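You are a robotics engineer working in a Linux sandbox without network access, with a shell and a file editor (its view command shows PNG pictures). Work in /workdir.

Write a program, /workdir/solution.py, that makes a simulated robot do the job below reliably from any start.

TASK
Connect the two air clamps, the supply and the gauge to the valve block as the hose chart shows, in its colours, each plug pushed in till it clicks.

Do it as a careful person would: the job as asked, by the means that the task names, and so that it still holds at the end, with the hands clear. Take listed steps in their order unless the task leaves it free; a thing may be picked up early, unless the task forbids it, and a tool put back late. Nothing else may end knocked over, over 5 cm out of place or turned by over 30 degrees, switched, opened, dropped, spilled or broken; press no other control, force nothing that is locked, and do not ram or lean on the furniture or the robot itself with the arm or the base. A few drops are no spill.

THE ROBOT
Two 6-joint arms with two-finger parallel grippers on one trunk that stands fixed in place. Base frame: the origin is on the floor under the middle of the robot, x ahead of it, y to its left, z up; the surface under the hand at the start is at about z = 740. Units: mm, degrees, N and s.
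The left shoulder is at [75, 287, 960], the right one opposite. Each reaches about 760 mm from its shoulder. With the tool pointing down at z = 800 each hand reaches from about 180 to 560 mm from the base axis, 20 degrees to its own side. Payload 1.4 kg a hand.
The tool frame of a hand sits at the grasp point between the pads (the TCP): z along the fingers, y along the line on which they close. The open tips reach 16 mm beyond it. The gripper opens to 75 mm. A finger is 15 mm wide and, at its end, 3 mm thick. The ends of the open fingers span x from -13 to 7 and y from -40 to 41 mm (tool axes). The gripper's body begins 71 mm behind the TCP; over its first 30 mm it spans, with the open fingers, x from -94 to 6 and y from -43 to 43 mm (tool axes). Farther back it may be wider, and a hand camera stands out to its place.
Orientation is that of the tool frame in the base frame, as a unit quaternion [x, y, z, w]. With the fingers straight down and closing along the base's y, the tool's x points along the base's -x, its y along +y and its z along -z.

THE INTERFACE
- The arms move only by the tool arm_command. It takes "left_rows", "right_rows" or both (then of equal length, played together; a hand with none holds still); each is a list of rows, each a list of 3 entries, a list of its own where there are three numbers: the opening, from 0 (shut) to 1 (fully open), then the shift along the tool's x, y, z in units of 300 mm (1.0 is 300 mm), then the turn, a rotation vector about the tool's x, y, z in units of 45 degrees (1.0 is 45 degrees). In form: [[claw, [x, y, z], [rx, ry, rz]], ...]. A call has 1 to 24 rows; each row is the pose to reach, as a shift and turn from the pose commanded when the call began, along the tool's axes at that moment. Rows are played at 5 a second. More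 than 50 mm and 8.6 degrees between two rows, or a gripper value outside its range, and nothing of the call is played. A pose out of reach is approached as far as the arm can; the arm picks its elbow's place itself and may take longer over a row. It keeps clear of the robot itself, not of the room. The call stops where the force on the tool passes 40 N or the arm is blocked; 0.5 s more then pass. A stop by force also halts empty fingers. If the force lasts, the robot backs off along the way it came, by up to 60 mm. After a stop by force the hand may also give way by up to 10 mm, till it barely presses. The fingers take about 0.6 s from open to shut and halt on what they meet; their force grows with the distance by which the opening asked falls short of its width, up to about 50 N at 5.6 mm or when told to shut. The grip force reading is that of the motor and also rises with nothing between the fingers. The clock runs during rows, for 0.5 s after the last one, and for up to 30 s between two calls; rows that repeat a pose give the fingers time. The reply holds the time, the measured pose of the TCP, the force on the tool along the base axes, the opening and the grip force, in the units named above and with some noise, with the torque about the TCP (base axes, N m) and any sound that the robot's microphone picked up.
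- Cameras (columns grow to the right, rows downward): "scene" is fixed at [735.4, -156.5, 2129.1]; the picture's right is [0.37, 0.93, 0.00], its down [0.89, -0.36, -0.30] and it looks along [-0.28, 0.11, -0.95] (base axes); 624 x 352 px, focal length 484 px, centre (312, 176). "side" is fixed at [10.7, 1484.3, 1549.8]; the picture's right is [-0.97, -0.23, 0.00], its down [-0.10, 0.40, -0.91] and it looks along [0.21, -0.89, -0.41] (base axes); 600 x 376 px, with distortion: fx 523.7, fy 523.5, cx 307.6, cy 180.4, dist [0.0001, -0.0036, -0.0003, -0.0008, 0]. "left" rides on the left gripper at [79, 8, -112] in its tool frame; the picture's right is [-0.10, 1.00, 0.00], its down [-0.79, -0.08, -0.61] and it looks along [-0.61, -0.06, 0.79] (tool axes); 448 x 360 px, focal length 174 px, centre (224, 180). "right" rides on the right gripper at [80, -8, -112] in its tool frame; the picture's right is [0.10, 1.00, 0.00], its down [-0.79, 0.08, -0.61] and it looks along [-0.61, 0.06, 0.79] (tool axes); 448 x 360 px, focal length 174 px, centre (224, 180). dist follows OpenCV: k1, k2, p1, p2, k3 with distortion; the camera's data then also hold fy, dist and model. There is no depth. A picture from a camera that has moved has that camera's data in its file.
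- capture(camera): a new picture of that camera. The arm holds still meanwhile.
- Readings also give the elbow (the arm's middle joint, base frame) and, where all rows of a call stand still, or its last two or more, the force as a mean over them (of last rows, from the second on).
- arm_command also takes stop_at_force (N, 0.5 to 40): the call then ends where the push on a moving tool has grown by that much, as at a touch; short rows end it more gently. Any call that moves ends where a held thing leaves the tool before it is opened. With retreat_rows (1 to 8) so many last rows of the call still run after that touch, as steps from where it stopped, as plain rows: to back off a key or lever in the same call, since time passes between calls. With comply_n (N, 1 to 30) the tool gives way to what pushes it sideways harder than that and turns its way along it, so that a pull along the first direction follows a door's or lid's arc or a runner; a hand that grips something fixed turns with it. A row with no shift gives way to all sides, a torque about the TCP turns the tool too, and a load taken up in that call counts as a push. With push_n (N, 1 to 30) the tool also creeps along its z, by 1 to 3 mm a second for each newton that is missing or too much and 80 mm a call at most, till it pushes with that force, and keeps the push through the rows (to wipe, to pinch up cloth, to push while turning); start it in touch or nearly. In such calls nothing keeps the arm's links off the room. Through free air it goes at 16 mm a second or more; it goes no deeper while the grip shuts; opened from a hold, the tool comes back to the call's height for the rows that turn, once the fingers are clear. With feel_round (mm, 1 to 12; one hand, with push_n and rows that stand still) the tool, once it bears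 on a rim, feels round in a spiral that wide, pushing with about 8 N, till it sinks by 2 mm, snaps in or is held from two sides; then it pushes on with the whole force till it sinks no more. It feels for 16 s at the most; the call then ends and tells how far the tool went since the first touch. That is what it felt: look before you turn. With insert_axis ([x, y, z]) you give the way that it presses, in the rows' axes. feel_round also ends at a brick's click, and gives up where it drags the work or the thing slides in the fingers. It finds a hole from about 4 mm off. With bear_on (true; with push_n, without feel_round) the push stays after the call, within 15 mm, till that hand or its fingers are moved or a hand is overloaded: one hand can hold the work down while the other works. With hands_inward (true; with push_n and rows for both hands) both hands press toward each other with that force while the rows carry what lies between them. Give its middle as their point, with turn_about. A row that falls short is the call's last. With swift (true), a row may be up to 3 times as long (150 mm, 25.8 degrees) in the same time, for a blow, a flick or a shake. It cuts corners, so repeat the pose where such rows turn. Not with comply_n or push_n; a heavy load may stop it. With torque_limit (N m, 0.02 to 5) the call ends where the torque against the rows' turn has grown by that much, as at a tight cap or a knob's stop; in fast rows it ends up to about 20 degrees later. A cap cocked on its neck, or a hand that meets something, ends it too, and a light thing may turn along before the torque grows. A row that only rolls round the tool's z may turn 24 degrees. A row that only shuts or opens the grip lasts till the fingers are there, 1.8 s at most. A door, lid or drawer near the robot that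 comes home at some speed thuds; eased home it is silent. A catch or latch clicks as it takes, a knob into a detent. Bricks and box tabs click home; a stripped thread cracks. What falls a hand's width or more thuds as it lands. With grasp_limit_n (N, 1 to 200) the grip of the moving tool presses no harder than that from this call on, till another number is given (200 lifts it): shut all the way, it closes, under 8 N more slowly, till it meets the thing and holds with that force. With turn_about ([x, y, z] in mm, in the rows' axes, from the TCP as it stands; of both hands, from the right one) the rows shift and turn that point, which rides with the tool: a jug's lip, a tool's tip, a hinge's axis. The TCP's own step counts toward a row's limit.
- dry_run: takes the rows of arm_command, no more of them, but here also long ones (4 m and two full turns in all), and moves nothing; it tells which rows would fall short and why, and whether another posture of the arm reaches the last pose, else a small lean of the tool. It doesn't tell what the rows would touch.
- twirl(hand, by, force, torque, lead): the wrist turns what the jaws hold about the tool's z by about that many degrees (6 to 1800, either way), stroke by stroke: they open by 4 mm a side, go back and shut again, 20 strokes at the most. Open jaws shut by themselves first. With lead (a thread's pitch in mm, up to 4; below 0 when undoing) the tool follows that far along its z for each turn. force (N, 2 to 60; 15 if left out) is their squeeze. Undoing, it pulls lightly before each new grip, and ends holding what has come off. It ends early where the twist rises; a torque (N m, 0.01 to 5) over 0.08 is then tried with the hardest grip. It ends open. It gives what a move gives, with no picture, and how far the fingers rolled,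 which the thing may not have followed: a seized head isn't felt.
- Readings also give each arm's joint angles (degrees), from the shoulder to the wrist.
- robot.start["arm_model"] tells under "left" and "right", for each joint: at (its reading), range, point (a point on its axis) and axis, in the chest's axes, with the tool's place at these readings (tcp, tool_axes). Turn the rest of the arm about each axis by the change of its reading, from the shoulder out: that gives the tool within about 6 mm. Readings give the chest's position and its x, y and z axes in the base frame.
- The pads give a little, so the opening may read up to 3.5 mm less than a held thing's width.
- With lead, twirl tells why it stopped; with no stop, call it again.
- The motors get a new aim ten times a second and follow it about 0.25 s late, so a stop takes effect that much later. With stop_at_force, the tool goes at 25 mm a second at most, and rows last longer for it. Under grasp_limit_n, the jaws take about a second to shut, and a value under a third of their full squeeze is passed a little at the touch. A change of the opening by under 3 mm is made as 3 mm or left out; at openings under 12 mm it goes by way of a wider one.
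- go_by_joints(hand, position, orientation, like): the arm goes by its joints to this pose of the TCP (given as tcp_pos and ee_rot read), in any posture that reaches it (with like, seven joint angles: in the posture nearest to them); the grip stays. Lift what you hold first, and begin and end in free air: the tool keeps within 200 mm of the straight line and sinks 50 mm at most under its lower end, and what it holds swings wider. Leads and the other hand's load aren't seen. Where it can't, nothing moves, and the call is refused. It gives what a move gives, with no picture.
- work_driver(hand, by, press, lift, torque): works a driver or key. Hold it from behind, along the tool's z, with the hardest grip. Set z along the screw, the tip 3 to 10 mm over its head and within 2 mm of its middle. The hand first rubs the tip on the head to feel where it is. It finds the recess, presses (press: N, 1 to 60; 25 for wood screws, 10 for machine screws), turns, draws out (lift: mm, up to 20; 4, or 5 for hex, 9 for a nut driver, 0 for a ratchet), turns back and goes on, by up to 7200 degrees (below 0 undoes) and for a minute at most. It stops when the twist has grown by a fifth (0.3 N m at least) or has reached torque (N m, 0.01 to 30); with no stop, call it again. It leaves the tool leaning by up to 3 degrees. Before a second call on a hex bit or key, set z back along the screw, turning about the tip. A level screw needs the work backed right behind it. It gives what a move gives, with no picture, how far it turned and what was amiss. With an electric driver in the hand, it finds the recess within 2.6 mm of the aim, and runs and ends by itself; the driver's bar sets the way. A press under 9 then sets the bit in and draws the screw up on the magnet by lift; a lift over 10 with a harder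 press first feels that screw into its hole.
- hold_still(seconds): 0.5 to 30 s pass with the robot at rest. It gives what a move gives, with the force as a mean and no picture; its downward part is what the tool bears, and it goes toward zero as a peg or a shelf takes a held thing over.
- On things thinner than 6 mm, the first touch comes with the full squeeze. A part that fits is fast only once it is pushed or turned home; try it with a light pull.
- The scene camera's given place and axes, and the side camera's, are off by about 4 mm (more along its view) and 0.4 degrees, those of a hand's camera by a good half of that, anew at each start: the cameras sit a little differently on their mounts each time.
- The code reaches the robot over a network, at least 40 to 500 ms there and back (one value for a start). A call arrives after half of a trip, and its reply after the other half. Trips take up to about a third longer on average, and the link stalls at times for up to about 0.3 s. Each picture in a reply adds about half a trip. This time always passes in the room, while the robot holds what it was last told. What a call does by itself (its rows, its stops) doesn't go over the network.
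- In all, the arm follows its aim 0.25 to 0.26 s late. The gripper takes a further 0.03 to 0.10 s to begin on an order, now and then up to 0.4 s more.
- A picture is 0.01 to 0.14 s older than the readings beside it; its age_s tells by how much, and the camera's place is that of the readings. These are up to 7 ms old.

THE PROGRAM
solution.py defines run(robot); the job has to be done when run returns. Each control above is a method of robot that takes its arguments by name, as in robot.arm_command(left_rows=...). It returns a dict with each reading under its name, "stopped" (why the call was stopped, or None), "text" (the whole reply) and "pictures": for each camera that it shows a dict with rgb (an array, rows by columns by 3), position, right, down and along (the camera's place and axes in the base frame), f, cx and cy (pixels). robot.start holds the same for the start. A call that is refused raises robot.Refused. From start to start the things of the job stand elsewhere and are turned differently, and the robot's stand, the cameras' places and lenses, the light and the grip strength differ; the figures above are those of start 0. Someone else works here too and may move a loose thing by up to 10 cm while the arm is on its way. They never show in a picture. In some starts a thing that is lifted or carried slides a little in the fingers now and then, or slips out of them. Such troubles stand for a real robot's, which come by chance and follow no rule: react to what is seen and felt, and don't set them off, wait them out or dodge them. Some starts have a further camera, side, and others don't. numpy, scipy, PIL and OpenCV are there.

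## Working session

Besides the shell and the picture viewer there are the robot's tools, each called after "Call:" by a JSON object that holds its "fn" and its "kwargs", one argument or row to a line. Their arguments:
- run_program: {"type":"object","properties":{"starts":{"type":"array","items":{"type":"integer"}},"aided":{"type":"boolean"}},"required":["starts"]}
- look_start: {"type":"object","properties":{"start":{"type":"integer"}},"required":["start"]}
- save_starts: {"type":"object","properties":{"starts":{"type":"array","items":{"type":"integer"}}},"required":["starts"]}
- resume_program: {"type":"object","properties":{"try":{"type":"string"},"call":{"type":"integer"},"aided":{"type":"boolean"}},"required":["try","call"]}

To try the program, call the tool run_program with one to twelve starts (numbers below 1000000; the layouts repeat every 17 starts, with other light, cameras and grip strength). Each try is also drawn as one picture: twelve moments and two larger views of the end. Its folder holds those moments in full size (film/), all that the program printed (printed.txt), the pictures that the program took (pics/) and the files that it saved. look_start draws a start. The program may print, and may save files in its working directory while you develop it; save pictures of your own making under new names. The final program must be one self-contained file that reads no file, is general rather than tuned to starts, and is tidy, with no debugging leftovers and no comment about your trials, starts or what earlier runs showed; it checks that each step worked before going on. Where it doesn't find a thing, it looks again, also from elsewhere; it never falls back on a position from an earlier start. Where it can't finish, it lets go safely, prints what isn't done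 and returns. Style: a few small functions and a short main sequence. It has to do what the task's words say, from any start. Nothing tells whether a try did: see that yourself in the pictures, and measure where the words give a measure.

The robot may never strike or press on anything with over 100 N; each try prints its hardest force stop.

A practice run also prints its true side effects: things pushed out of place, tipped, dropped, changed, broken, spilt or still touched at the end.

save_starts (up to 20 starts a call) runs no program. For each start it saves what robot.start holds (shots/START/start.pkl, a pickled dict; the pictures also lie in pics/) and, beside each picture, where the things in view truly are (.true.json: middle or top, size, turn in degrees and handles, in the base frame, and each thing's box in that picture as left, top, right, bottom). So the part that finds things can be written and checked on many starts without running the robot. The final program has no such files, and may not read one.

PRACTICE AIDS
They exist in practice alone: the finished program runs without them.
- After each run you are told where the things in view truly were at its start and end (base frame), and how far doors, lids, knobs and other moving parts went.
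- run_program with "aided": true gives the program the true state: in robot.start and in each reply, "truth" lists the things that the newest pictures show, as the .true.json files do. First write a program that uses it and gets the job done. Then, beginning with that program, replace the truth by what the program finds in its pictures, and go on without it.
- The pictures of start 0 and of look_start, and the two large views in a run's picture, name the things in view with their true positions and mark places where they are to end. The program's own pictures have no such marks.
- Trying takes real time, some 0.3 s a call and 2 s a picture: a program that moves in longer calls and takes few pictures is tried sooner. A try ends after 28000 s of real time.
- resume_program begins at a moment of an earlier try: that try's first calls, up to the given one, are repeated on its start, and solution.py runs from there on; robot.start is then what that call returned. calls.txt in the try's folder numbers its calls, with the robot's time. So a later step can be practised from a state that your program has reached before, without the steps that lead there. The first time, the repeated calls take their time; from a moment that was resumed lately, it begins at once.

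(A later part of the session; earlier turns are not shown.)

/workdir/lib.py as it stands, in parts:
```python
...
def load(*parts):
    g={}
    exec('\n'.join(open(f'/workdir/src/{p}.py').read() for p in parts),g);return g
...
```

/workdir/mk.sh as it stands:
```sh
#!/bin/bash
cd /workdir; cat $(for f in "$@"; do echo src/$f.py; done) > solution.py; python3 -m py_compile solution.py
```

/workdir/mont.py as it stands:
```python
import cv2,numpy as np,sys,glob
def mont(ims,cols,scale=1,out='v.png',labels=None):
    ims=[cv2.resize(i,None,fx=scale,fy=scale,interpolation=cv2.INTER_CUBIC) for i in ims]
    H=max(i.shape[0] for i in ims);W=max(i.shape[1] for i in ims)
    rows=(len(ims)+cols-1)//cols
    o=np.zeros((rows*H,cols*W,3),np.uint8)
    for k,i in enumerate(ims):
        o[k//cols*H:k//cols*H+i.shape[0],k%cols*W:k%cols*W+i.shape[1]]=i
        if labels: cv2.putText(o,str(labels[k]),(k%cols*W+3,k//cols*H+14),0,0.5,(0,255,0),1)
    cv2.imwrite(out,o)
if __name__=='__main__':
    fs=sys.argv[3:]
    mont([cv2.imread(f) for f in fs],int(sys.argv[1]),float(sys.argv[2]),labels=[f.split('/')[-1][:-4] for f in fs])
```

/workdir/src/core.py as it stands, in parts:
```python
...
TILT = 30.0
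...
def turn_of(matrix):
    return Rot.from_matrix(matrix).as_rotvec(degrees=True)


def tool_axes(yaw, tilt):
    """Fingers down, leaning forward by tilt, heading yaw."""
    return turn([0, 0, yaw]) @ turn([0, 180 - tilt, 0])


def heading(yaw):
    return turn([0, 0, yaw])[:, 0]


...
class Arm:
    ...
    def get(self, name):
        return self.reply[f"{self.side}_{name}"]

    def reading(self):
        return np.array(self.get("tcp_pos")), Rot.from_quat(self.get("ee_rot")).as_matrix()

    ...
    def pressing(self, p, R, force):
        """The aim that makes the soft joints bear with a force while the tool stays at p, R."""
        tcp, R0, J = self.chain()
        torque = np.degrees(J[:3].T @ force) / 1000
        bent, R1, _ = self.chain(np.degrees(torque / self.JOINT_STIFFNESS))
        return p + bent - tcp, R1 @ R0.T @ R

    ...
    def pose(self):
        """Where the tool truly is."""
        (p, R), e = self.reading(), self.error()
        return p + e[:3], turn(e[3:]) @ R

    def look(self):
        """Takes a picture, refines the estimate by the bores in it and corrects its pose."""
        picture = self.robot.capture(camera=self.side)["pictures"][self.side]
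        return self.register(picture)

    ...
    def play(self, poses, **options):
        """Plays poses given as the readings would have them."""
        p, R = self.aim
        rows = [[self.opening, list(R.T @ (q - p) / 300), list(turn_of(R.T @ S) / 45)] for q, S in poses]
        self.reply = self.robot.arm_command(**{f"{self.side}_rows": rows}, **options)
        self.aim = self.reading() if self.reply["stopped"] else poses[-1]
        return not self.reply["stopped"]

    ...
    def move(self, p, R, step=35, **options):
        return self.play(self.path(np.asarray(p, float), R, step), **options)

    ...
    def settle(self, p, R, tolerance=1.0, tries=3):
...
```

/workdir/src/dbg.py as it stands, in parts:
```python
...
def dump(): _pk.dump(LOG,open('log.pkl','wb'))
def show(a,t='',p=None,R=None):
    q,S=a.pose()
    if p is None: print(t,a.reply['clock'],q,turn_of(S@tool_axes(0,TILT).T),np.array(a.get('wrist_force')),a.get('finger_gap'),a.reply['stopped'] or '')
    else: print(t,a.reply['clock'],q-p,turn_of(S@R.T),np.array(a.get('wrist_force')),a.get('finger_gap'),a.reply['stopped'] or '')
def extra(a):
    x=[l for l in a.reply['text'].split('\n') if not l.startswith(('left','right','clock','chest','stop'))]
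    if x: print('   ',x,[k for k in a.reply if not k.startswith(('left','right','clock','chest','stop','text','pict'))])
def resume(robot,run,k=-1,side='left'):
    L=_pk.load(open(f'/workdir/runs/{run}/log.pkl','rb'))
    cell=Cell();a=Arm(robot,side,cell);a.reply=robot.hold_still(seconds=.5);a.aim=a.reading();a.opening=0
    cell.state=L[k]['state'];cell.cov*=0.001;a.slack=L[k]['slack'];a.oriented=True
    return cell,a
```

Call:
{"fn": "resume_program", "kwargs": {
  "try": "006_start0",
  "call": 13
}}

```text
start 0: the program crashed; ended at 101 s after 41 calls; force stops 0; side effects: wj hose blue a is still touched; picture: runs/015_start0/film.png
truly, at the start (base frame, mm): yellow clamp hose middle [273.0, 256.0, 746.0]; yellow hose plug middle [349.0, 355.0, 747.0], turned -57.0 degrees; yellow hose plug middle [382.0, 288.0, 748.0], turned -49.0 degrees; blue clamp hose middle [298.0, 161.0, 746.0]; blue hose plug middle [411.0, 202.0, 747.0], turned -94.0 degrees; blue hose plug middle [410.0, 111.0, 747.0], turned -92.0 degrees; red clamp hose middle [260.0, 15.0, 744.0]; red hose plug middle [369.0, 70.0, 747.0], turned -86.0 degrees; red hose plug middle [376.0, -23.0, 747.0], turned -86.0 degrees; red clamp hose middle [337.0, -84.0, 744.0]; red hose plug middle [452.0, -49.0, 747.0], turned -97.0 degrees; red hose plug middle [447.0, -144.0, 747.0], turned -97.0 degrees; blue clamp hose middle [269.0, -164.0, 746.0]; blue hose plug middle [339.0, -40.0, 755.0], turned -50.0 degrees; blue hose plug middle [399.0, -206.0, 747.0], turned -83.0 degrees; white clamp hose middle [314.0, -301.0, 744.0]
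truly, at the end (base frame, mm): yellow clamp hose middle [316.0, 238.0, 755.0]; yellow hose plug middle [350.0, 359.0, 748.0], turned -41.0 degrees; yellow hose plug middle [424.0, 290.0, 751.0], turned -34.0 degrees; blue clamp hose middle [349.0, 150.0, 759.0]; blue hose plug middle [469.0, 192.0, 785.0], turned -90.0 degrees; blue hose plug middle [452.0, 89.0, 748.0], turned -95.0 degrees; red clamp hose middle [260.0, 15.0, 744.0]; red hose plug middle [369.0, 70.0, 747.0], turned -86.0 degrees; red hose plug middle [376.0, -23.0, 747.0], turned -86.0 degrees; red clamp hose middle [337.0, -84.0, 744.0]; red hose plug middle [452.0, -49.0, 747.0], turned -97.0 degrees; red hose plug middle [447.0, -144.0, 747.0], turned -97.0 degrees; blue clamp hose middle [269.0, -164.0, 746.0]; blue hose plug middle [339.0, -40.0, 755.0], turned -50.0 degrees; blue hose plug middle [399.0, -206.0, 747.0], turned -83.0 degrees; white clamp hose middle [314.0, -301.0, 744.0]
[-14.0   6.1   0.0]
hover 30.8 [ 2.2 -0.7  1.7] [-0.2 -0.4 -0.0] [-0.3 -1.5 -1.3] 35.9 
[ 0.5 -1.1 -0.5] [ 0.1  1.4 -3.9] 1.0
down 40.3 [ 2.3 -0.1 -0.1] [-0.1 -0.2  0.0] [ 0.2 -0.5 -0.6] 35.9 
grip 42.2 [ 2.6 -0.2 -0.2] [-0.2 -0.1  0.0] [ 1.0  0.2 -0.2] 13.3 
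tip [-20.2   1.9  -3.8] [ 0.3 -0.6 -0.0] [ 40.4  -0.1 -12.3] 0.9629629629629629
tip [-9.5 -2.4 -1.5] [ 0.1 -0.7 -0.6] [ 39.9  -0.1 -12.7] 0.9814814814814815
 71.6 [-2.6  0.4 -0.5] [-0.0  0.1  0.1] [-1.0  0.8 -0.9] 13.3 
0 0 74.6 [-0.1 -0.1  1.0] [-0.0 -0.2  0.1] [-1.0  0.0 -0.1] 13.3 
4 0 77.6 [ 4.4 -1.1  1.8] [-0.1 -0.4  0.1] [-2.7 -0.4 -0.1] 13.3 
8 0 80.7 [ 5.7 -0.7 -0.7] [ 0.1  0.1  0.0] [ 0.4 -0.5 -1.3] 13.3 
tip [ 6.8 -0.8 -0.7] [ 0.2 -1.6 -0.1] [ 41.2  -0.4 -12.5] 0.9629629629629629
9 84.4 [ 8.4 -0.2 -1.9] [ 0.1  0.5  0.3] [-2.4 -0.2  0.3] 13.3 
12 87.6 [ 8.6 -0.2 -1.9] [ 0.1  0.5  0.3] [-3.9 -0.3  1.2] 13.3 
15 90.8 [12.1 -0.2 -1.8] [-0.1 -0.1  0.3] [-1.5  0.6 -3.8] 13.3 
18 94.1 [12.6 -0.4 -1.9] [-0.1 -0.3  0.4] [-3.0  0.6 -0.3] 13.3 
21 97.3 [13.3  0.1 -2.0] [ 0.0 -0.3  0.2] [-2.9 -0.1  1.1] 13.3 
24 100.5 [13.4 -0.6 -2.0] [ 0.0 -0.3  0.2] [-3.2  0.5  0.1] 13.3 
Traceback (most recent call last):
  File "solution.py", line 404, in run
    ok=a.play([a.pressing(base[0]+d*14,base[1],d*f) for f in fs]);show(a,f'{F}',p0,R);extra(a)
  File "solution.py", line 235, in play
    self.reply = self.robot.arm_command(**{f"{self.side}_rows": rows}, **options)
                 ~~~~~~~~~~~~~~~~~~~~~~^^^^^^^^^^^^^^^^^^^^^^^^^^^^^^^^^^^^^^^^^^
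Refused: row 9 steps farther than a row can; nothing moved
```

```bash
cd /workdir; tail -12 runs/015_start0/calls.txt; ls runs/015_start0/pics
cat > src/e2.py <<'E'
def run(robot):
    cell,a=resume(robot,'013_start0',-3)
    b=Arm(robot,'right',cell);b.reply=a.reply;b.aim=b.reading();b.oriented=True;b.opening=0
    print(a.reply['text'])
    cell.state[12:]=[0.3,0.7,0.2,-1.4,0.7,-0.6,0.7,1.5,-6.5]
    R=tool_axes(cell.yaw,TILT);d=heading(cell.yaw)
    b.move([380,-50,900],tool_axes(60,30));b.move([400,60,830],tool_axes(75,40))
    b.settle([445,125,805],tool_axes(85,45),tries=1);show(b);robot.capture(camera='right')
    a.look()
    dump()
E
./mk.sh core plug dbg e2
```

```text
42 68.6 s arm_command
43 71.6 s arm_command
44 74.6 s arm_command
45 77.6 s arm_command
46 80.7 s arm_command
47 80.8 s capture
48 84.4 s arm_command
49 87.6 s arm_command
50 90.8 s arm_command
51 94.1 s arm_command
52 97.3 s arm_command
53 100.5 s arm_command
016_left.json
016_left.png
020_left.json
020_left.png
024_left.json
024_left.png
031_left.json
031_left.png
036_left.json
036_left.png
038_left.json
038_left.png
045_left.json
045_left.png
051_left.json
051_left.png
061_left.json
061_left.png
```

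Call:
{"fn": "resume_program", "kwargs": {
  "try": "015_start0",
  "call": 41
}}

```text
start 0: the program ran to its end; ended at 74 s after 6 calls; force stops 0; side effects: wj hose blue a is still touched; picture: runs/016_start0/film.png
truly, at the start (base frame, mm): yellow clamp hose middle [273.0, 256.0, 746.0]; yellow hose plug middle [349.0, 355.0, 747.0], turned -57.0 degrees; yellow hose plug middle [382.0, 288.0, 748.0], turned -49.0 degrees; blue clamp hose middle [298.0, 161.0, 746.0]; blue hose plug middle [411.0, 202.0, 747.0], turned -94.0 degrees; blue hose plug middle [410.0, 111.0, 747.0], turned -92.0 degrees; red clamp hose middle [260.0, 15.0, 744.0]; red hose plug middle [369.0, 70.0, 747.0], turned -86.0 degrees; red hose plug middle [376.0, -23.0, 747.0], turned -86.0 degrees; red clamp hose middle [337.0, -84.0, 744.0]; red hose plug middle [452.0, -49.0, 747.0], turned -97.0 degrees; red hose plug middle [447.0, -144.0, 747.0], turned -97.0 degrees; blue clamp hose middle [269.0, -164.0, 746.0]; blue hose plug middle [339.0, -40.0, 755.0], turned -50.0 degrees; blue hose plug middle [399.0, -206.0, 747.0], turned -83.0 degrees; white clamp hose middle [314.0, -301.0, 744.0]
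truly, at the end (base frame, mm): yellow clamp hose middle [306.0, 241.0, 755.0]; yellow hose plug middle [350.0, 359.0, 748.0], turned -42.0 degrees; yellow hose plug middle [411.0, 289.0, 751.0], turned -35.0 degrees; blue clamp hose middle [334.0, 153.0, 760.0]; blue hose plug middle [453.0, 195.0, 787.0], turned -90.0 degrees; blue hose plug middle [439.0, 95.0, 748.0], turned -95.0 degrees; red clamp hose middle [260.0, 15.0, 744.0]; red hose plug middle [369.0, 70.0, 747.0], turned -86.0 degrees; red hose plug middle [376.0, -23.0, 747.0], turned -86.0 degrees; red clamp hose middle [337.0, -84.0, 744.0]; red hose plug middle [452.0, -49.0, 747.0], turned -97.0 degrees; red hose plug middle [447.0, -144.0, 747.0], turned -97.0 degrees; blue clamp hose middle [269.0, -164.0, 746.0]; blue hose plug middle [339.0, -40.0, 755.0], turned -50.0 degrees; blue hose plug middle [399.0, -206.0, 747.0], turned -83.0 degrees; white clamp hose middle [314.0, -301.0, 744.0]
clock: 66.7
left_tcp_pos: [441.6, 189.5, 804.1]
left_ee_rot: [-0.021, 0.959, -0.024, 0.283]
left_wrist_force: [-0.3, 0.5, 0.2]
left_mean force: [-0.89, -0.23, 0.33]
left_ft_torque: [-0.01, 0.01, 0.09]
left_finger_gap: 13.3
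left_finger_force: 50.0
left_joint angles: [17.3, 22.6, 0.0, 124.7, 0.5, 97.5, 17.6]
left_elbow: [176.1, 263.8, 1204.1]
right_tcp_pos: [280.1, -300.0, 998.7]
right_ee_rot: [0.004, 1.0, -0.001, -0.004]
right_wrist_force: [1.3, -0.3, 0.1]
right_mean force: [1.11, 0.49, 0.69]
right_ft_torque: [-0.04, 0.0, -0.04]
right_finger_gap: 75.1
right_finger_force: 0.0
right_joint angles: [0.0, -1.2, 0.0, 101.6, 80.1, 90.1, 0.4]
right_elbow: [73.9, -299.8, 1223.9]
chest position: [0.0, -0.0, 960.1]
chest axes: [[1.0, 0.0, 0.0], [0.0, 1.0, 0.0], [0.0, 0.0, 1.0]]
 74.1 [ 447.6  125.9  813.6] [ 10.4 -13.7  84.0] [-1.0 -0.5  0.2] 0.0
```

Call:
{"fn": "resume_program", "kwargs": {
  "try": "015_start0",
  "call": 53
}}

```text
start 0: the program ran to its end; ended at 109 s after 6 calls; force stops 0; side effects: wj hose blue a is still touched; picture: runs/017_start0/film.png
truly, at the start (base frame, mm): yellow clamp hose middle [273.0, 256.0, 746.0]; yellow hose plug middle [349.0, 355.0, 747.0], turned -57.0 degrees; yellow hose plug middle [382.0, 288.0, 748.0], turned -49.0 degrees; blue clamp hose middle [298.0, 161.0, 746.0]; blue hose plug middle [411.0, 202.0, 747.0], turned -94.0 degrees; blue hose plug middle [410.0, 111.0, 747.0], turned -92.0 degrees; red clamp hose middle [260.0, 15.0, 744.0]; red hose plug middle [369.0, 70.0, 747.0], turned -86.0 degrees; red hose plug middle [376.0, -23.0, 747.0], turned -86.0 degrees; red clamp hose middle [337.0, -84.0, 744.0]; red hose plug middle [452.0, -49.0, 747.0], turned -97.0 degrees; red hose plug middle [447.0, -144.0, 747.0], turned -97.0 degrees; blue clamp hose middle [269.0, -164.0, 746.0]; blue hose plug middle [339.0, -40.0, 755.0], turned -50.0 degrees; blue hose plug middle [399.0, -206.0, 747.0], turned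 -83.0 degrees; white clamp hose middle [314.0, -301.0, 744.0]
truly, at the end (base frame, mm): yellow clamp hose middle [316.0, 238.0, 755.0]; yellow hose plug middle [350.0, 359.0, 748.0], turned -41.0 degrees; yellow hose plug middle [424.0, 290.0, 751.0], turned -34.0 degrees; blue clamp hose middle [349.0, 150.0, 759.0]; blue hose plug middle [469.0, 192.0, 785.0], turned -90.0 degrees; blue hose plug middle [452.0, 89.0, 748.0], turned -95.0 degrees; red clamp hose middle [260.0, 15.0, 744.0]; red hose plug middle [369.0, 70.0, 747.0], turned -86.0 degrees; red hose plug middle [376.0, -23.0, 747.0], turned -86.0 degrees; red clamp hose middle [337.0, -84.0, 744.0]; red hose plug middle [452.0, -49.0, 747.0], turned -97.0 degrees; red hose plug middle [447.0, -144.0, 747.0], turned -97.0 degrees; blue clamp hose middle [269.0, -164.0, 746.0]; blue hose plug middle [339.0, -40.0, 755.0], turned -50.0 degrees; blue hose plug middle [399.0, -206.0, 747.0], turned -83.0 degrees; white clamp hose middle [314.0, -301.0, 744.0]
clock: 101.6
left_tcp_pos: [458.2, 188.3, 802.3]
left_ee_rot: [-0.019, 0.958, -0.022, 0.285]
left_wrist_force: [-2.4, 0.9, 0.4]
left_mean force: [-2.94, 0.71, 0.11]
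left_ft_torque: [-0.01, -0.08, -0.03]
left_finger_gap: 13.3
left_finger_force: 49.8
left_joint angles: [16.8, 25.5, 0.0, 120.8, 1.2, 97.3, 17.0]
left_elbow: [188.1, 260.8, 1198.1]
right_tcp_pos: [279.9, -300.1, 998.8]
right_ee_rot: [0.004, 1.0, -0.001, -0.004]
right_wrist_force: [0.3, 0.8, 1.1]
right_mean force: [0.66, 0.04, 0.24]
right_ft_torque: [-0.01, 0.05, -0.03]
right_finger_gap: 75.1
right_finger_force: 0.0
right_joint angles: [-0.1, -1.3, 0.0, 101.7, 80.1, 90.1, 0.4]
right_elbow: [73.9, -299.8, 1223.9]
chest position: [0.0, -0.0, 960.1]
chest axes: [[1.0, 0.0, 0.0], [0.0, 1.0, 0.0], [0.0, 0.0, 1.0]]
 109.1 [ 446.8  125.6  809.9] [ 10.7 -13.2  84.1] [-1.3 -1.7 -0.3] 0.0
```

```bash
cd /workdir; ls runs/017_start0/pics; python3 - <<'E'
import cv2,glob
from mont import mont
fs=sorted(glob.glob('runs/017_start0/pics/*.png'))[-2:]
ims=[cv2.imread(f)[::-1,::-1] for f in fs]
print(fs)
mont([i[140:260,144:304] for i in ims],2,6)
E
```

```text
080_right.json
080_right.png
081_left.json
081_left.png
['runs/017_start0/pics/080_right.png', 'runs/017_start0/pics/081_left.png']
```

View /workdir/v.png

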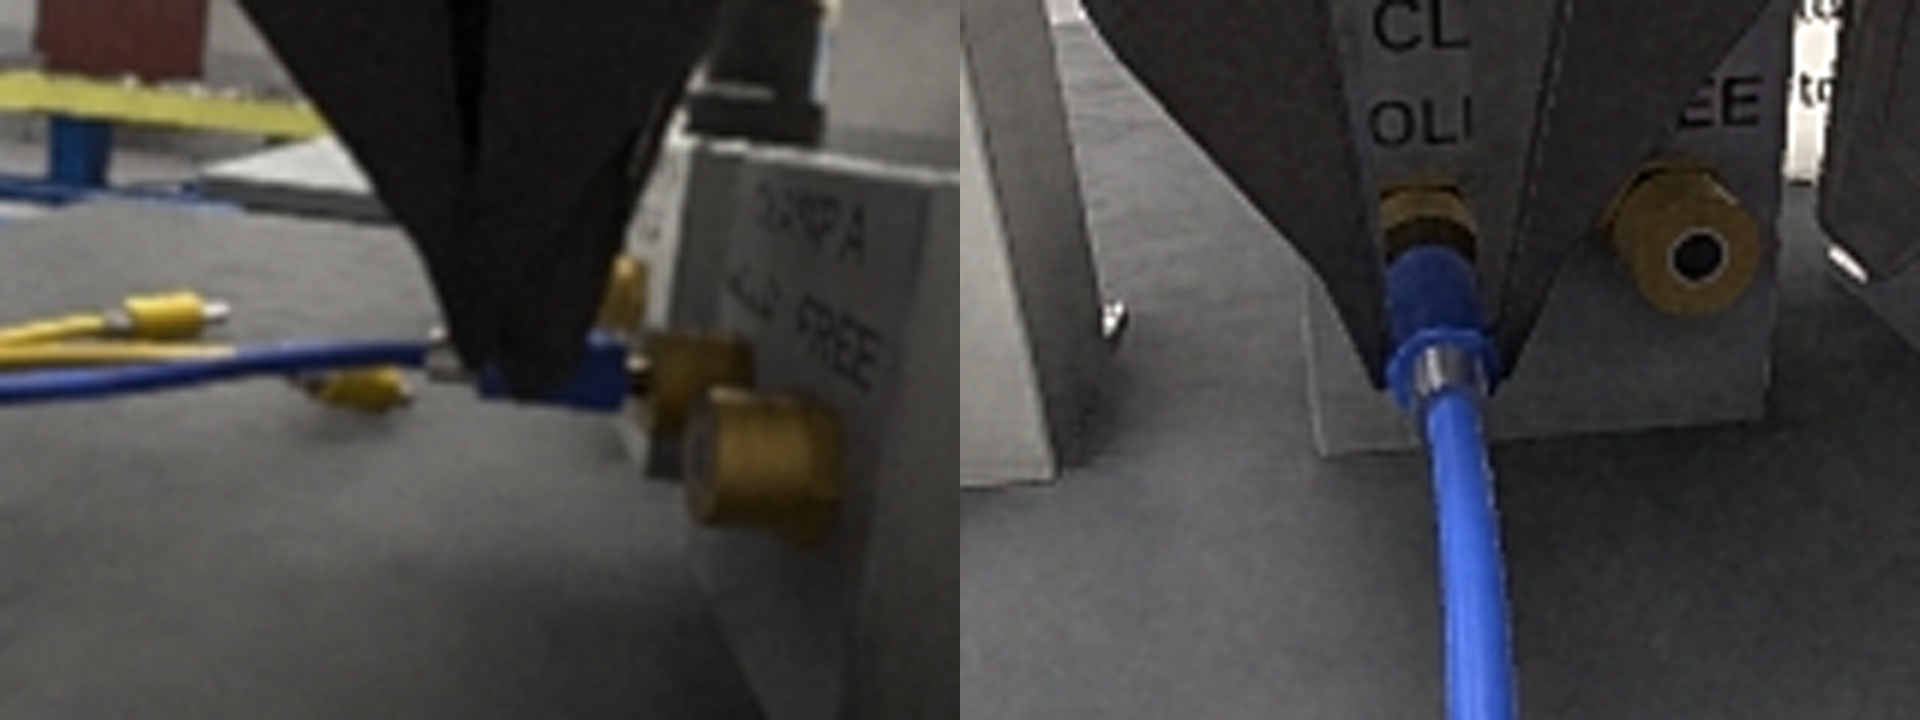

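```bash
cd /workdir; 
cat > src/e2.py <<'E'
def run(robot):
    cell,a=resume(robot,'013_start0',-3)
    R=tool_axes(cell.yaw,TILT);d=heading(cell.yaw)
    base=a.aim[0]+[3,0,1.5],a.aim[1];p0=a.pose()[0]
    for F in (15,22,28,34):
        fs=list(np.linspace(0,F,9)[1:])+[F]*3+list(np.linspace(F,0,9)[1:])
        ok=a.play([a.pressing(base[0],base[1],d*f) for f in fs]);show(a,f'{F}',p0,R);extra(a)
        print([l for l in a.reply['text'].split('\n') if not l.startswith('right')])
        if not ok: break
    a.look()
    dump()
E
./mk.sh core plug dbg e2
```

```text
(no output)
```

Call:
{"fn": "resume_program", "kwargs": {
  "try": "015_start0",
  "call": 49
}}

```text
start 0: the program ran to its end; ended at 100 s after 5 calls; force stops 0; side effects: wj hose blue a is still touched; picture: runs/018_start0/film.png
truly, at the start (base frame, mm): yellow clamp hose middle [273.0, 256.0, 746.0]; yellow hose plug middle [349.0, 355.0, 747.0], turned -57.0 degrees; yellow hose plug middle [382.0, 288.0, 748.0], turned -49.0 degrees; blue clamp hose middle [298.0, 161.0, 746.0]; blue hose plug middle [411.0, 202.0, 747.0], turned -94.0 degrees; blue hose plug middle [410.0, 111.0, 747.0], turned -92.0 degrees; red clamp hose middle [260.0, 15.0, 744.0]; red hose plug middle [369.0, 70.0, 747.0], turned -86.0 degrees; red hose plug middle [376.0, -23.0, 747.0], turned -86.0 degrees; red clamp hose middle [337.0, -84.0, 744.0]; red hose plug middle [452.0, -49.0, 747.0], turned -97.0 degrees; red hose plug middle [447.0, -144.0, 747.0], turned -97.0 degrees; blue clamp hose middle [269.0, -164.0, 746.0]; blue hose plug middle [339.0, -40.0, 755.0], turned -50.0 degrees; blue hose plug middle [399.0, -206.0, 747.0], turned -83.0 degrees; white clamp hose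 middle [314.0, -301.0, 744.0]
truly, at the end (base frame, mm): yellow clamp hose middle [317.0, 238.0, 755.0]; yellow hose plug middle [350.0, 359.0, 748.0], turned -41.0 degrees; yellow hose plug middle [424.0, 290.0, 751.0], turned -33.0 degrees; blue clamp hose middle [349.0, 150.0, 760.0]; blue hose plug middle [470.0, 192.0, 785.0], turned -90.0 degrees; blue hose plug middle [452.0, 89.0, 748.0], turned -95.0 degrees; red clamp hose middle [260.0, 15.0, 744.0]; red hose plug middle [369.0, 70.0, 747.0], turned -86.0 degrees; red hose plug middle [376.0, -23.0, 747.0], turned -86.0 degrees; red clamp hose middle [337.0, -84.0, 744.0]; red hose plug middle [452.0, -49.0, 747.0], turned -97.0 degrees; red hose plug middle [447.0, -144.0, 747.0], turned -97.0 degrees; blue clamp hose middle [269.0, -164.0, 746.0]; blue hose plug middle [339.0, -40.0, 755.0], turned -50.0 degrees; blue hose plug middle [399.0, -206.0, 747.0], turned -83.0 degrees; white clamp hose middle [314.0, -301.0, 744.0]
15 93.1 [ 4.4 -0.1  0.2] [ 0.1  0.6  0.4] [-0.9 -0.9 -0.5] 13.3 
['clock: 93.1', 'left_tcp_pos: [457.8, 188.7, 802.4]', 'left_ee_rot: [-0.021, 0.959, -0.021, 0.281]', 'left_wrist_force: [-0.9, -0.9, -0.5]', 'left_ft_torque: [-0.02, -0.06, 0.04]', 'left_finger_gap: 13.3', 'left_finger_force: 50.3', 'left_joint angles: [16.8, 25.6, 0.0, 120.2, 2.2, 97.3, 17.2]', 'left_elbow: [187.9, 261.1, 1198.0]', "left joints allow a turn about the tool's z of: [140.0, -100.0]", 'chest position: [0.0, -0.0, 960.1]', 'chest axes: [[1.0, 0.0, 0.0], [0.0, 1.0, 0.0], [0.0, 0.0, 1.0]]']
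22 97.6 [ 5.4  0.0  0.3] [ 0.0  0.6  0.5] [-2.6  0.0 -0.7] 13.3 
['clock: 97.6', 'left_tcp_pos: [458.8, 188.8, 802.6]', 'left_ee_rot: [-0.022, 0.959, -0.022, 0.281]', 'left_wrist_force: [-2.6, 0.0, -0.7]', 'left_ft_torque: [0.02, -0.11, 0.04]', 'left_finger_gap: 13.3', 'left_finger_force: 50.1', 'left_joint angles: [16.7, 25.7, 0.0, 120.1, 2.0, 97.3, 17.2]', 'left_elbow: [189.1, 260.9, 1197.9]', "left joints allow a turn about the tool's z of: [140.0, -100.0]", 'chest position: [0.0, -0.0, 960.1]', 'chest axes: [[1.0, 0.0, 0.0], [0.0, 1.0, 0.0], [0.0, 0.0, 1.0]]']
28 100.2 [ 8.2  0.6  1.9] [-0.2 -0.2  0.7] [ 0.4 -1.9 -1.5] 13.3 stopped in row 10 (left hand): the arm was blocked; the commanded pose is now the measured one
['clock: 100.2', 'left_tcp_pos: [461.5, 189.4, 804.3]', 'left_ee_rot: [-0.024, 0.957, -0.023, 0.287]', 'left_wrist_force: [0.4, -1.9, -1.5]', 'left_ft_torque: [0.08, 0.07, -0.03]', 'left_finger_gap: 13.3', 'left_finger_force: 50.4', 'left_joint angles: [16.6, 25.6, 0.0, 120.1, 1.6, 97.4, 17.3]', 'left_elbow: [189.0, 262.1, 1198.0]', "left joints allow a turn about the tool's z of: [140.0, -100.0]", 'chest position: [0.1, -0.0, 960.1]', 'chest axes: [[1.0, -0.0001, 0.0], [0.0001, 1.0, 0.0], [0.0, 0.0, 1.0]]', 'stops so far: 1', 'stopped in row 10 (left hand): the arm was blocked; the commanded pose is now the measured one']
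```

```bash
cd /workdir; cat runs/014_start0/printed.txt; cat runs/013_start0/printed.txt | cut -c1-200
cat > src/e2.py <<'E'
def run(robot):
    cell,a=resume(robot,'013_start0',-3)
    R=tool_axes(cell.yaw,TILT);d=heading(cell.yaw)
    base=a.aim[0]+[0,0,1.],a.aim[1];p0=a.pose()[0]
    for F in (-3,-6,-9,-12,-15,-20):
        fs=list(np.linspace(0,F,7)[1:])+list(np.linspace(F,0,5)[1:])
        ok=a.play([a.pressing(base[0],base[1],d*f) for f in fs]);show(a,f'{F}',p0,R);extra(a)
        if not ok or a.pose()[0][0]<p0[0]-8: break
    a.look()
    dump()
E
./mk.sh core plug dbg e2
```

```text
 115.2 [ 422.9  103.0  806.0] [  9.1 -12.8  75.1] [-0.9 -1.8 -0.4] 0.0 
-3 117.4 [-0.5 -0.4  0.2] [-0.4 -0.2  0.2] [-1.5  0.1  0.3] 13.3 
-6 119.4 [-1.4 -0.5  0.2] [-0.5  0.1 -0.1] [-3.3 -0.1 -0.7] 13.3 
-9 121.4 [-4.1 -1.0  0.4] [-0.4  0.7 -0.1] [ 0.2  0.5  0.4] 13.3 
tip [-13.4  -1.3  -4.5] [ 0.1  0.6 -0.4] [ 28.3   0.0 -12.9] 0.9814814814814815
tip [-9.0  2.4 -3.7] [ 0.2  1.5 -0.3] [ 28.9   0.2 -13.7] 1.0
 78.3 [-1.0 -0.6  0.9] [-0.1 -0.3  0.0] [ 0.3 -0.7 -0.4] 13.3 
0 0 81.3 [-1.4  0.3  0.0] [-0.0 -0.0  0.1] [ 1.2 -0.4 -0.7] 13.3 
4 0 84.3 [ 2.0 -0.1 -0.8] [-0.0  0.1  0.1] [-0.4 -1.2 -0.3] 13.3 
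8 0 87.3 [ 3.7 -0.2 -2.0] [ 0.0  0.4  0.2] [-2.1  0.1  0.2] 13.3 
9 90.6 [ 6.1  0.6 -1.8] [-0.0  0.2  0.3] [-3.5  0.2  1.4] 13.3 
12 93.9 [ 6.8  0.6 -1.8] [-0.1  0.2  0.1] [-3.1 -0.5  1.7] 13.3 
15 97.1 [10.2  0.3 -2.0] [-0.2 -0.4  0.3] [-2.8  0.0  1.1] 13.3 
18 100.3 [10.5  0.4 -1.9] [-0.2 -0.4  0.3] [-3.2  0.1  0.2] 13.3 
21 103.6 [11.0  0.2 -1.9] [-0.2 -0.4  0.3] [-1.8  0.6 -1.0] 13.3 
24 106.8 [11.6  1.0 -1.9] [-0.2 -0.5  0.3] [-3.1  0.2  1.9] 13.3 
tip [11.3 -0.1 -1.0] [-0.2 -0.4 -0.1] [ 28.3  -0.5 -13.3] 1.0
```

Call:
{"fn": "resume_program", "kwargs": {
  "try": "015_start0",
  "call": 53
}}

```text
start 0: the program ran to its end; ended at 110 s after 5 calls; force stops 0; side effects: wj hose blue a is still touched; picture: runs/019_start0/film.png
truly, at the start (base frame, mm): yellow clamp hose middle [273.0, 256.0, 746.0]; yellow hose plug middle [349.0, 355.0, 747.0], turned -57.0 degrees; yellow hose plug middle [382.0, 288.0, 748.0], turned -49.0 degrees; blue clamp hose middle [298.0, 161.0, 746.0]; blue hose plug middle [411.0, 202.0, 747.0], turned -94.0 degrees; blue hose plug middle [410.0, 111.0, 747.0], turned -92.0 degrees; red clamp hose middle [260.0, 15.0, 744.0]; red hose plug middle [369.0, 70.0, 747.0], turned -86.0 degrees; red hose plug middle [376.0, -23.0, 747.0], turned -86.0 degrees; red clamp hose middle [337.0, -84.0, 744.0]; red hose plug middle [452.0, -49.0, 747.0], turned -97.0 degrees; red hose plug middle [447.0, -144.0, 747.0], turned -97.0 degrees; blue clamp hose middle [269.0, -164.0, 746.0]; blue hose plug middle [339.0, -40.0, 755.0], turned -50.0 degrees; blue hose plug middle [399.0, -206.0, 747.0], turned -83.0 degrees; white clamp hose middle [314.0, -301.0, 744.0]
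truly, at the end (base frame, mm): yellow clamp hose middle [304.0, 235.0, 754.0]; yellow hose plug middle [346.0, 348.0, 748.0], turned -46.0 degrees; yellow hose plug middle [402.0, 295.0, 751.0], turned -27.0 degrees; blue clamp hose middle [337.0, 148.0, 758.0]; blue hose plug middle [455.0, 193.0, 780.0], turned -91.0 degrees; blue hose plug middle [442.0, 91.0, 748.0], turned -93.0 degrees; red clamp hose middle [260.0, 15.0, 744.0]; red hose plug middle [369.0, 70.0, 747.0], turned -86.0 degrees; red hose plug middle [376.0, -23.0, 747.0], turned -86.0 degrees; red clamp hose middle [337.0, -84.0, 744.0]; red hose plug middle [452.0, -49.0, 747.0], turned -97.0 degrees; red hose plug middle [447.0, -144.0, 747.0], turned -97.0 degrees; blue clamp hose middle [269.0, -164.0, 746.0]; blue hose plug middle [339.0, -40.0, 755.0], turned -50.0 degrees; blue hose plug middle [399.0, -206.0, 747.0], turned -83.0 degrees; white clamp hose middle [314.0, -301.0, 744.0]
-3 104.2 [-0.5  0.2  0.3] [-0.0  0.2  0.1] [-0.3 -0.6 -1.6] 13.3 
-6 106.9 [-1.7  0.5  0.7] [-0.0  0.6  0.1] [-0.8 -0.7 -2.3] 13.3 
-9 109.5 [-15.7   1.5  -4.6] [-0.1  3.4 -0.2] [-1.3 -0.1 -0.7] 13.3
```

```bash
cd /workdir; 
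cat > src/e2.py <<'E'
def run(robot):
    cell,a=resume(robot,'013_start0',-3)
    R=tool_axes(cell.yaw,TILT);d=heading(cell.yaw)
    base=a.aim[0]+[0,0,1.],a.aim[1];p0=a.pose()[0]
    for F in (15,22,28,34,39):
        fs=list(np.linspace(0,F,10)[1:])
        ps=[a.pressing(base[0],base[1],d*f) for f in fs]
        ok=a.play(ps);show(a,f'{F}',p0,R);extra(a);print(a.get('ft_torque'),a.get('joint angles'))
        if not ok: break
        ok=a.play(ps[::-1]+[base]);show(a,f'back',p0,R);extra(a)
    r=robot.capture(camera='left');print(r['text'][:300],list(r))
    print([t for t in r.get('truth',[]) if 'blue' in str(t)][:3])
    dump()
E
./mk.sh core plug dbg e2
```

```text
(no output)
```

Call:
{"fn": "resume_program", "kwargs": {
  "try": "015_start0",
  "call": 53,
  "aided": true
}}

```text
start 0: the program ran to its end; ended at 105 s after 3 calls; force stops 0; side effects: wj hose blue a is still touched; picture: runs/020_start0/film.png
truly, at the start (base frame, mm): yellow clamp hose middle [273.0, 256.0, 746.0]; yellow hose plug middle [349.0, 355.0, 747.0], turned -57.0 degrees; yellow hose plug middle [382.0, 288.0, 748.0], turned -49.0 degrees; blue clamp hose middle [298.0, 161.0, 746.0]; blue hose plug middle [411.0, 202.0, 747.0], turned -94.0 degrees; blue hose plug middle [410.0, 111.0, 747.0], turned -92.0 degrees; red clamp hose middle [260.0, 15.0, 744.0]; red hose plug middle [369.0, 70.0, 747.0], turned -86.0 degrees; red hose plug middle [376.0, -23.0, 747.0], turned -86.0 degrees; red clamp hose middle [337.0, -84.0, 744.0]; red hose plug middle [452.0, -49.0, 747.0], turned -97.0 degrees; red hose plug middle [447.0, -144.0, 747.0], turned -97.0 degrees; blue clamp hose middle [269.0, -164.0, 746.0]; blue hose plug middle [339.0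, -40.0, 755.0], turned -50.0 degrees; blue hose plug middle [399.0, -206.0, 747.0], turned -83.0 degrees; white clamp hose middle [314.0, -301.0, 744.0]
truly, at the end (base frame, mm): yellow clamp hose middle [316.0, 238.0, 755.0]; yellow hose plug middle [350.0, 359.0, 748.0], turned -41.0 degrees; yellow hose plug middle [424.0, 290.0, 751.0], turned -34.0 degrees; blue clamp hose middle [349.0, 150.0, 759.0]; blue hose plug middle [469.0, 192.0, 785.0], turned -90.0 degrees; blue hose plug middle [452.0, 89.0, 748.0], turned -95.0 degrees; red clamp hose middle [260.0, 15.0, 744.0]; red hose plug middle [369.0, 70.0, 747.0], turned -86.0 degrees; red hose plug middle [376.0, -23.0, 747.0], turned -86.0 degrees; red clamp hose middle [337.0, -84.0, 744.0]; red hose plug middle [452.0, -49.0, 747.0], turned -97.0 degrees; red hose plug middle [447.0, -144.0, 747.0], turned -97.0 degrees; blue clamp hose middle [269.0, -164.0, 746.0]; blue hose plug middle [339.0, -40.0, 755.0], turned -50.0 degrees; blue hose plug middle [399.0, -206.0, 747.0], turned -83.0 degrees; white clamp hose middle [314.0, -301.0, 744.0]
15 104.5 [ 1.0  0.9  0.5] [ 0.1 -0.0  0.3] [-0.3 -1.4  0.8] 13.3 stopped in row 9 (left hand): the arm was blocked; the commanded pose is now the measured one
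[0.04, 0.0, -0.02] [16.7, 25.5, 0.0, 120.7, 1.1, 97.4, 17.0]
taken ['stopped', 'text', 'taken', 'truth', 'pictures']
[{'name': 'blue clamp hose', 'centre': [349.0, 150.0, 759.0], 'corners': [[445.0, 192.0, 785.0], [299.0, 188.0, 762.0], [290.0, 119.0, 750.0], [428.0, 92.0, 747.0]], 'top_z': 785.0}, {'name': 'blue hose plug', 'centre': [469.0, 192.0, 785.0], 'size': [15.0, 15.0, 52.0], 'yaw': -90.0, 'tilt': 90, 'foot_top_z': [777.0, 793.0]}, {'name': 'blue hose plug', 'centre': [452.0, 89.0, 748.0], 'size': [15.0, 15.0, 52.0], 'yaw': -95.0, 'tilt': 90, 'foot_top_z': [739.0, 756.0]}]
```

```bash
cd /workdir; 
cat > src/e2.py <<'E'
def run(robot):
    cell,a=resume(robot,'013_start0',-3)
    R=tool_axes(cell.yaw,TILT);d=heading(cell.yaw)
    base=a.aim[0]+[0,0,1.],a.aim[1];p0=a.pose()[0]
    for F in (15,22,30):
        fs=list(np.linspace(0,F,7)[1:])+[F]*8
        ps=[a.pressing(base[0],base[1],d*f) for f in fs]
        print(ps[-1][0]-base[0],turn_of(ps[-1][1]@base[1].T))
        try:
            ok=a.play(ps,push_n=F,insert_axis=list(a.aim[1].T@d))
        except robot.Refused as e:
            print(e);break
        show(a,f'{F}',p0,R);extra(a);print(a.get('ft_torque'),a.get('joint angles'),a.reply.get('left_mean force'))
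        a.reply=robot.hold_still(seconds=.5);show(a,f'hold',p0,R);extra(a)
        a.aim=a.reading()
    r=robot.capture(camera='left')
    dump()
E
./mk.sh core plug dbg e2
```

```text
(no output)
```

Call:
{"fn": "resume_program", "kwargs": {
  "try": "015_start0",
  "call": 53
}}

```text
start 0: the program ran to its end; ended at 107 s after 5 calls; force stops 0; side effects: wj hose blue a is still touched; picture: runs/021_start0/film.png
truly, at the start (base frame, mm): yellow clamp hose middle [273.0, 256.0, 746.0]; yellow hose plug middle [349.0, 355.0, 747.0], turned -57.0 degrees; yellow hose plug middle [382.0, 288.0, 748.0], turned -49.0 degrees; blue clamp hose middle [298.0, 161.0, 746.0]; blue hose plug middle [411.0, 202.0, 747.0], turned -94.0 degrees; blue hose plug middle [410.0, 111.0, 747.0], turned -92.0 degrees; red clamp hose middle [260.0, 15.0, 744.0]; red hose plug middle [369.0, 70.0, 747.0], turned -86.0 degrees; red hose plug middle [376.0, -23.0, 747.0], turned -86.0 degrees; red clamp hose middle [337.0, -84.0, 744.0]; red hose plug middle [452.0, -49.0, 747.0], turned -97.0 degrees; red hose plug middle [447.0, -144.0, 747.0], turned -97.0 degrees; blue clamp hose middle [269.0, -164.0, 746.0]; blue hose plug middle [339.0, -40.0, 755.0], turned -50.0 degrees; blue hose plug middle [399.0, -206.0, 747.0], turned -83.0 degrees; white clamp hose middle [314.0, -301.0, 744.0]
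truly, at the end (base frame, mm): yellow clamp hose middle [316.0, 239.0, 756.0]; yellow hose plug middle [350.0, 359.0, 748.0], turned -41.0 degrees; yellow hose plug middle [424.0, 290.0, 751.0], turned -33.0 degrees; blue clamp hose middle [349.0, 150.0, 761.0]; blue hose plug middle [469.0, 192.0, 786.0], turned -90.0 degrees; blue hose plug middle [452.0, 89.0, 748.0], turned -95.0 degrees; red clamp hose middle [260.0, 15.0, 744.0]; red hose plug middle [369.0, 70.0, 747.0], turned -86.0 degrees; red hose plug middle [376.0, -23.0, 747.0], turned -86.0 degrees; red clamp hose middle [337.0, -84.0, 744.0]; red hose plug middle [452.0, -49.0, 747.0], turned -97.0 degrees; red hose plug middle [447.0, -144.0, 747.0], turned -97.0 degrees; blue clamp hose middle [269.0, -164.0, 746.0]; blue hose plug middle [339.0, -40.0, 755.0], turned -50.0 degrees; blue hose plug middle [399.0, -206.0, 747.0], turned -83.0 degrees; white clamp hose middle [314.0, -301.0, 744.0]
[94.5 -5.9 81.3] [ -4.2 -24.0   3.9]
15 105.0 [ 5.7  2.0  3.2] [ 0.8  2.9  0.4] [-23.7   0.8   3.8] 13.3 
[0.04, -0.05, 0.11] [16.3, 27.3, 0.0, 115.6, 7.5, 97.2, 16.8] [-24.28, 1.67, 3.8]
hold 106.3 [ 5.8  2.1  3.2] [ 0.8  3.0  0.4] [-23.7   1.4   3.8] 13.3 
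[132.5  -5.0 127.3] [ -6.1 -35.7   5.9]
row 1 steps farther than a row can; nothing moved
```

View /workdir/runs/021_start0/film.png

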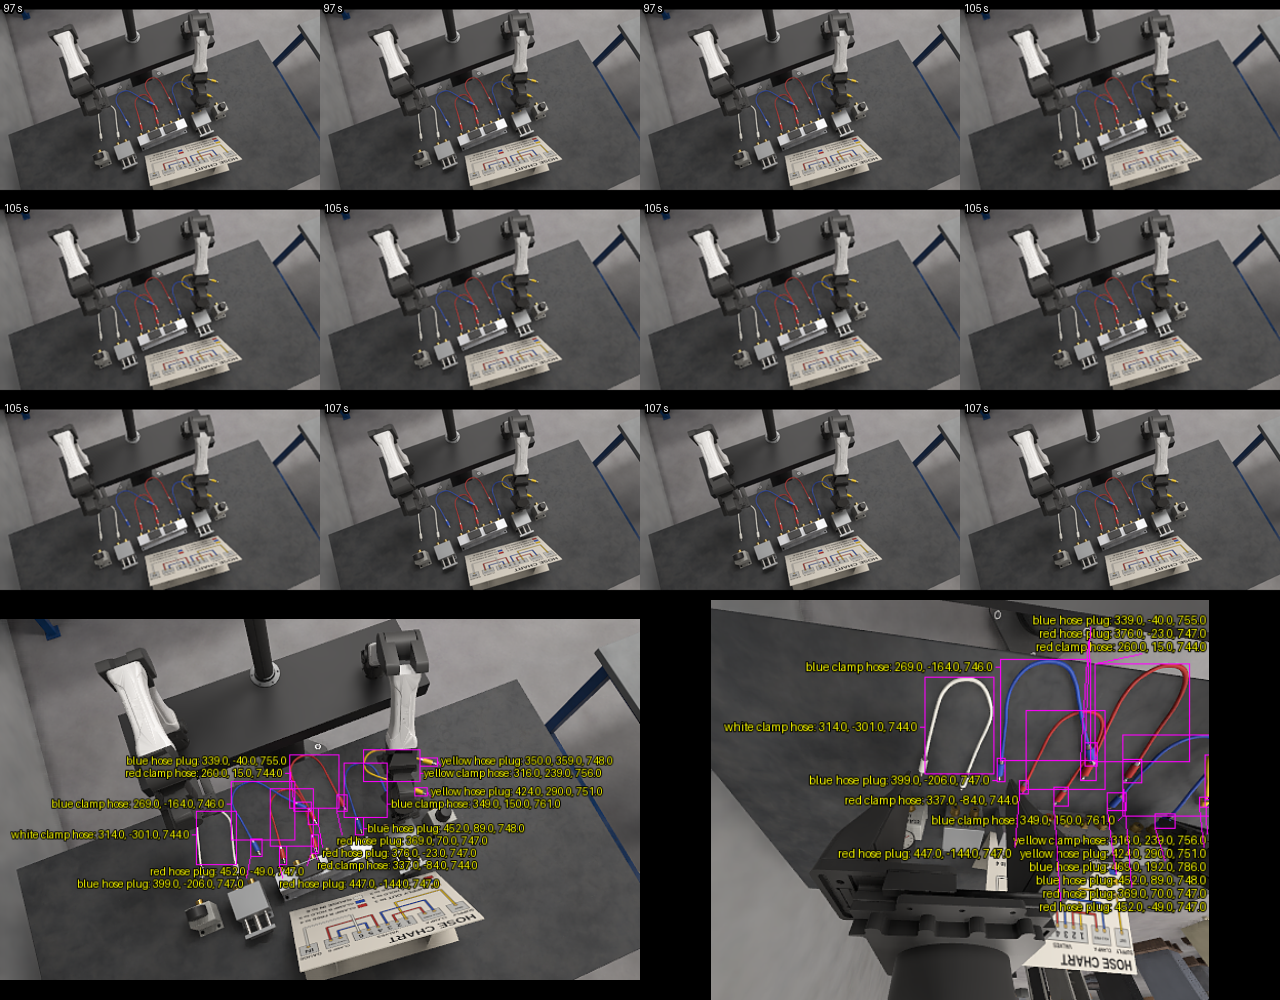

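```bash
cd /workdir; ls runs/021_start0 runs/021_start0/film; python3 -c "
import json,glob
for f in sorted(glob.glob('shots/0/pics/*.true.json'))[:1]:
    print(f);print(open(f).read()[:1500])
import collections
c=collections.Counter()
for f in glob.glob('shots/*/pics/*.true.json'):
    j=json.load(open(f))
    th=j['things'] if isinstance(j,dict) and 'things' in j else j
    for t in th: c[t['name'] if isinstance(t,dict) else t]+=1
print(c)"
```

```text
runs/021_start0:
calls.txt
film
film.png
log.pkl
pics
printed.txt
solution.py

runs/021_start0/film:
00_97s.png
01_97s.png
02_97s.png
03_105s.png
04_105s.png
05_105s.png
06_105s.png
07_105s.png
08_105s.png
09_107s.png
10_107s.png
11_107s.png
shots/0/pics/000_left.true.json
{"time_s": 0.0, "things": [{"name": "yellow clamp hose", "centre": [273.0, 256.0, 746.0], "corners": [[363.0, 272.0, 750.0], [328.0, 342.0, 747.0], [209.0, 254.0, 743.0], [246.0, 193.0, 745.0]], "top_z": 751.0, "box": [258, 53, 330, 137]}, {"name": "yellow hose plug", "centre": [349.0, 355.0, 747.0], "size": [15.0, 15.0, 52.0], "yaw": -57.0, "tilt": 90, "foot_top_z": [740.0, 755.0], "box": [327, 113, 339, 133]}, {"name": "yellow hose plug", "centre": [382.0, 288.0, 748.0], "size": [15.0, 15.0, 52.0], "yaw": -49.0, "tilt": 86, "foot_top_z": [738.0, 758.0], "box": [293, 134, 308, 149]}, {"name": "blue clamp hose", "centre": [298.0, 161.0, 746.0], "corners": [[386.0, 112.0, 747.0], [387.0, 203.0, 747.0], [241.0, 195.0, 751.0], [239.0, 130.0, 748.0]], "top_z": 751.0, "box": [220, 75, 270, 154]}, {"name": "blue hose plug", "centre": [411.0, 202.0, 747.0], "size": [15.0, 15.0, 52.0], "yaw": -94.0, "tilt": 90, "foot_top_z": [740.0, 755.0], "box": [262, 148, 268, 167]}, {"name": "blue hose plug", "centre": [410.0, 111.0, 747.0], "size": [15.0, 15.0, 52.0], "yaw":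 -92.0, "tilt": 90, "foot_top_z": [739.0, 756.0], "box": [225, 153, 232, 172]}, {"name": "red clamp hose", "centre": [260.0, 15.0, 744.0], "corners": [[352.0, -25.0, 747.0], [345.0, 69.0, 747.0], [199.0, 44.0, 743.0], [204.0, -21.0, 743.0]], "top_z": 747.0, "box": [141, 63, 208, 150]}, {"name": "red hose plug", "centre": [369.0, 70.0, 747.0], "size": [15.0, 15.0, 52.0], "yaw": -86.0, "tilt": 90, "foot_top_z": [740.0, 755.0], 
Counter({'blue hose plug': 272, 'red hose plug': 272, 'yellow hose plug': 136, 'blue clamp hose': 136, 'red clamp hose': 136, 'yellow clamp hose': 68, 'white clamp hose': 68})
```

```bash
cd /workdir; 
cat > src/e2.py <<'E'
def run(robot):
    cell,a=resume(robot,'013_start0',-3)
    R=tool_axes(cell.yaw,TILT);d=heading(cell.yaw)
    base=a.aim[0]+[0,0,1.],a.aim[1];p0=a.pose()[0]
    def truth():
        r=robot.capture(camera='left');print([t['centre'] for t in r.get('truth',[]) if t['name']=='blue hose plug' and t['centre'][1]>170])
    def ramp(F,base):
        fs=list(np.linspace(0,F,7)[1:])+list(np.linspace(F,0,7)[1:])
        ok=a.play([a.pressing(base[0],base[1],d*f) for f in fs]);show(a,f'{F}',p0,R);extra(a)
    truth()
    for F in (-2,-3,-4,-5,-6):
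        ramp(F,base)
        if a.pose()[0][0]<p0[0]-2.5: break
    truth()
    base=base[0]+d*3,base[1]
    for F in (6,9,11,12,13,14,15,18):
        ramp(F,base)
    truth()
    base=a.aim
    for dy,dz in ((0,3),(0,-3),(3,0),(-3,0)):
        fs=list(np.linspace(0,26,9)[1:])+list(np.linspace(26,0,9)[1:])
        ok=a.play([a.pressing(base[0],base[1],d*f+np.array([0,dy,dz])*f/26) for f in fs]);show(a,f'{dy} {dz}',p0,R);extra(a)
    truth()
    base=a.aim[0]-d*2,a.aim[1]
    for F in (-2,-4,-5,-6,-7,-8,-9,-10,-12):
        ramp(F,base)
        if a.pose()[0][0]<p0[0]-1: break
    truth()
    dump()
E
./mk.sh core plug dbg e2
```

```text
(no output)
```

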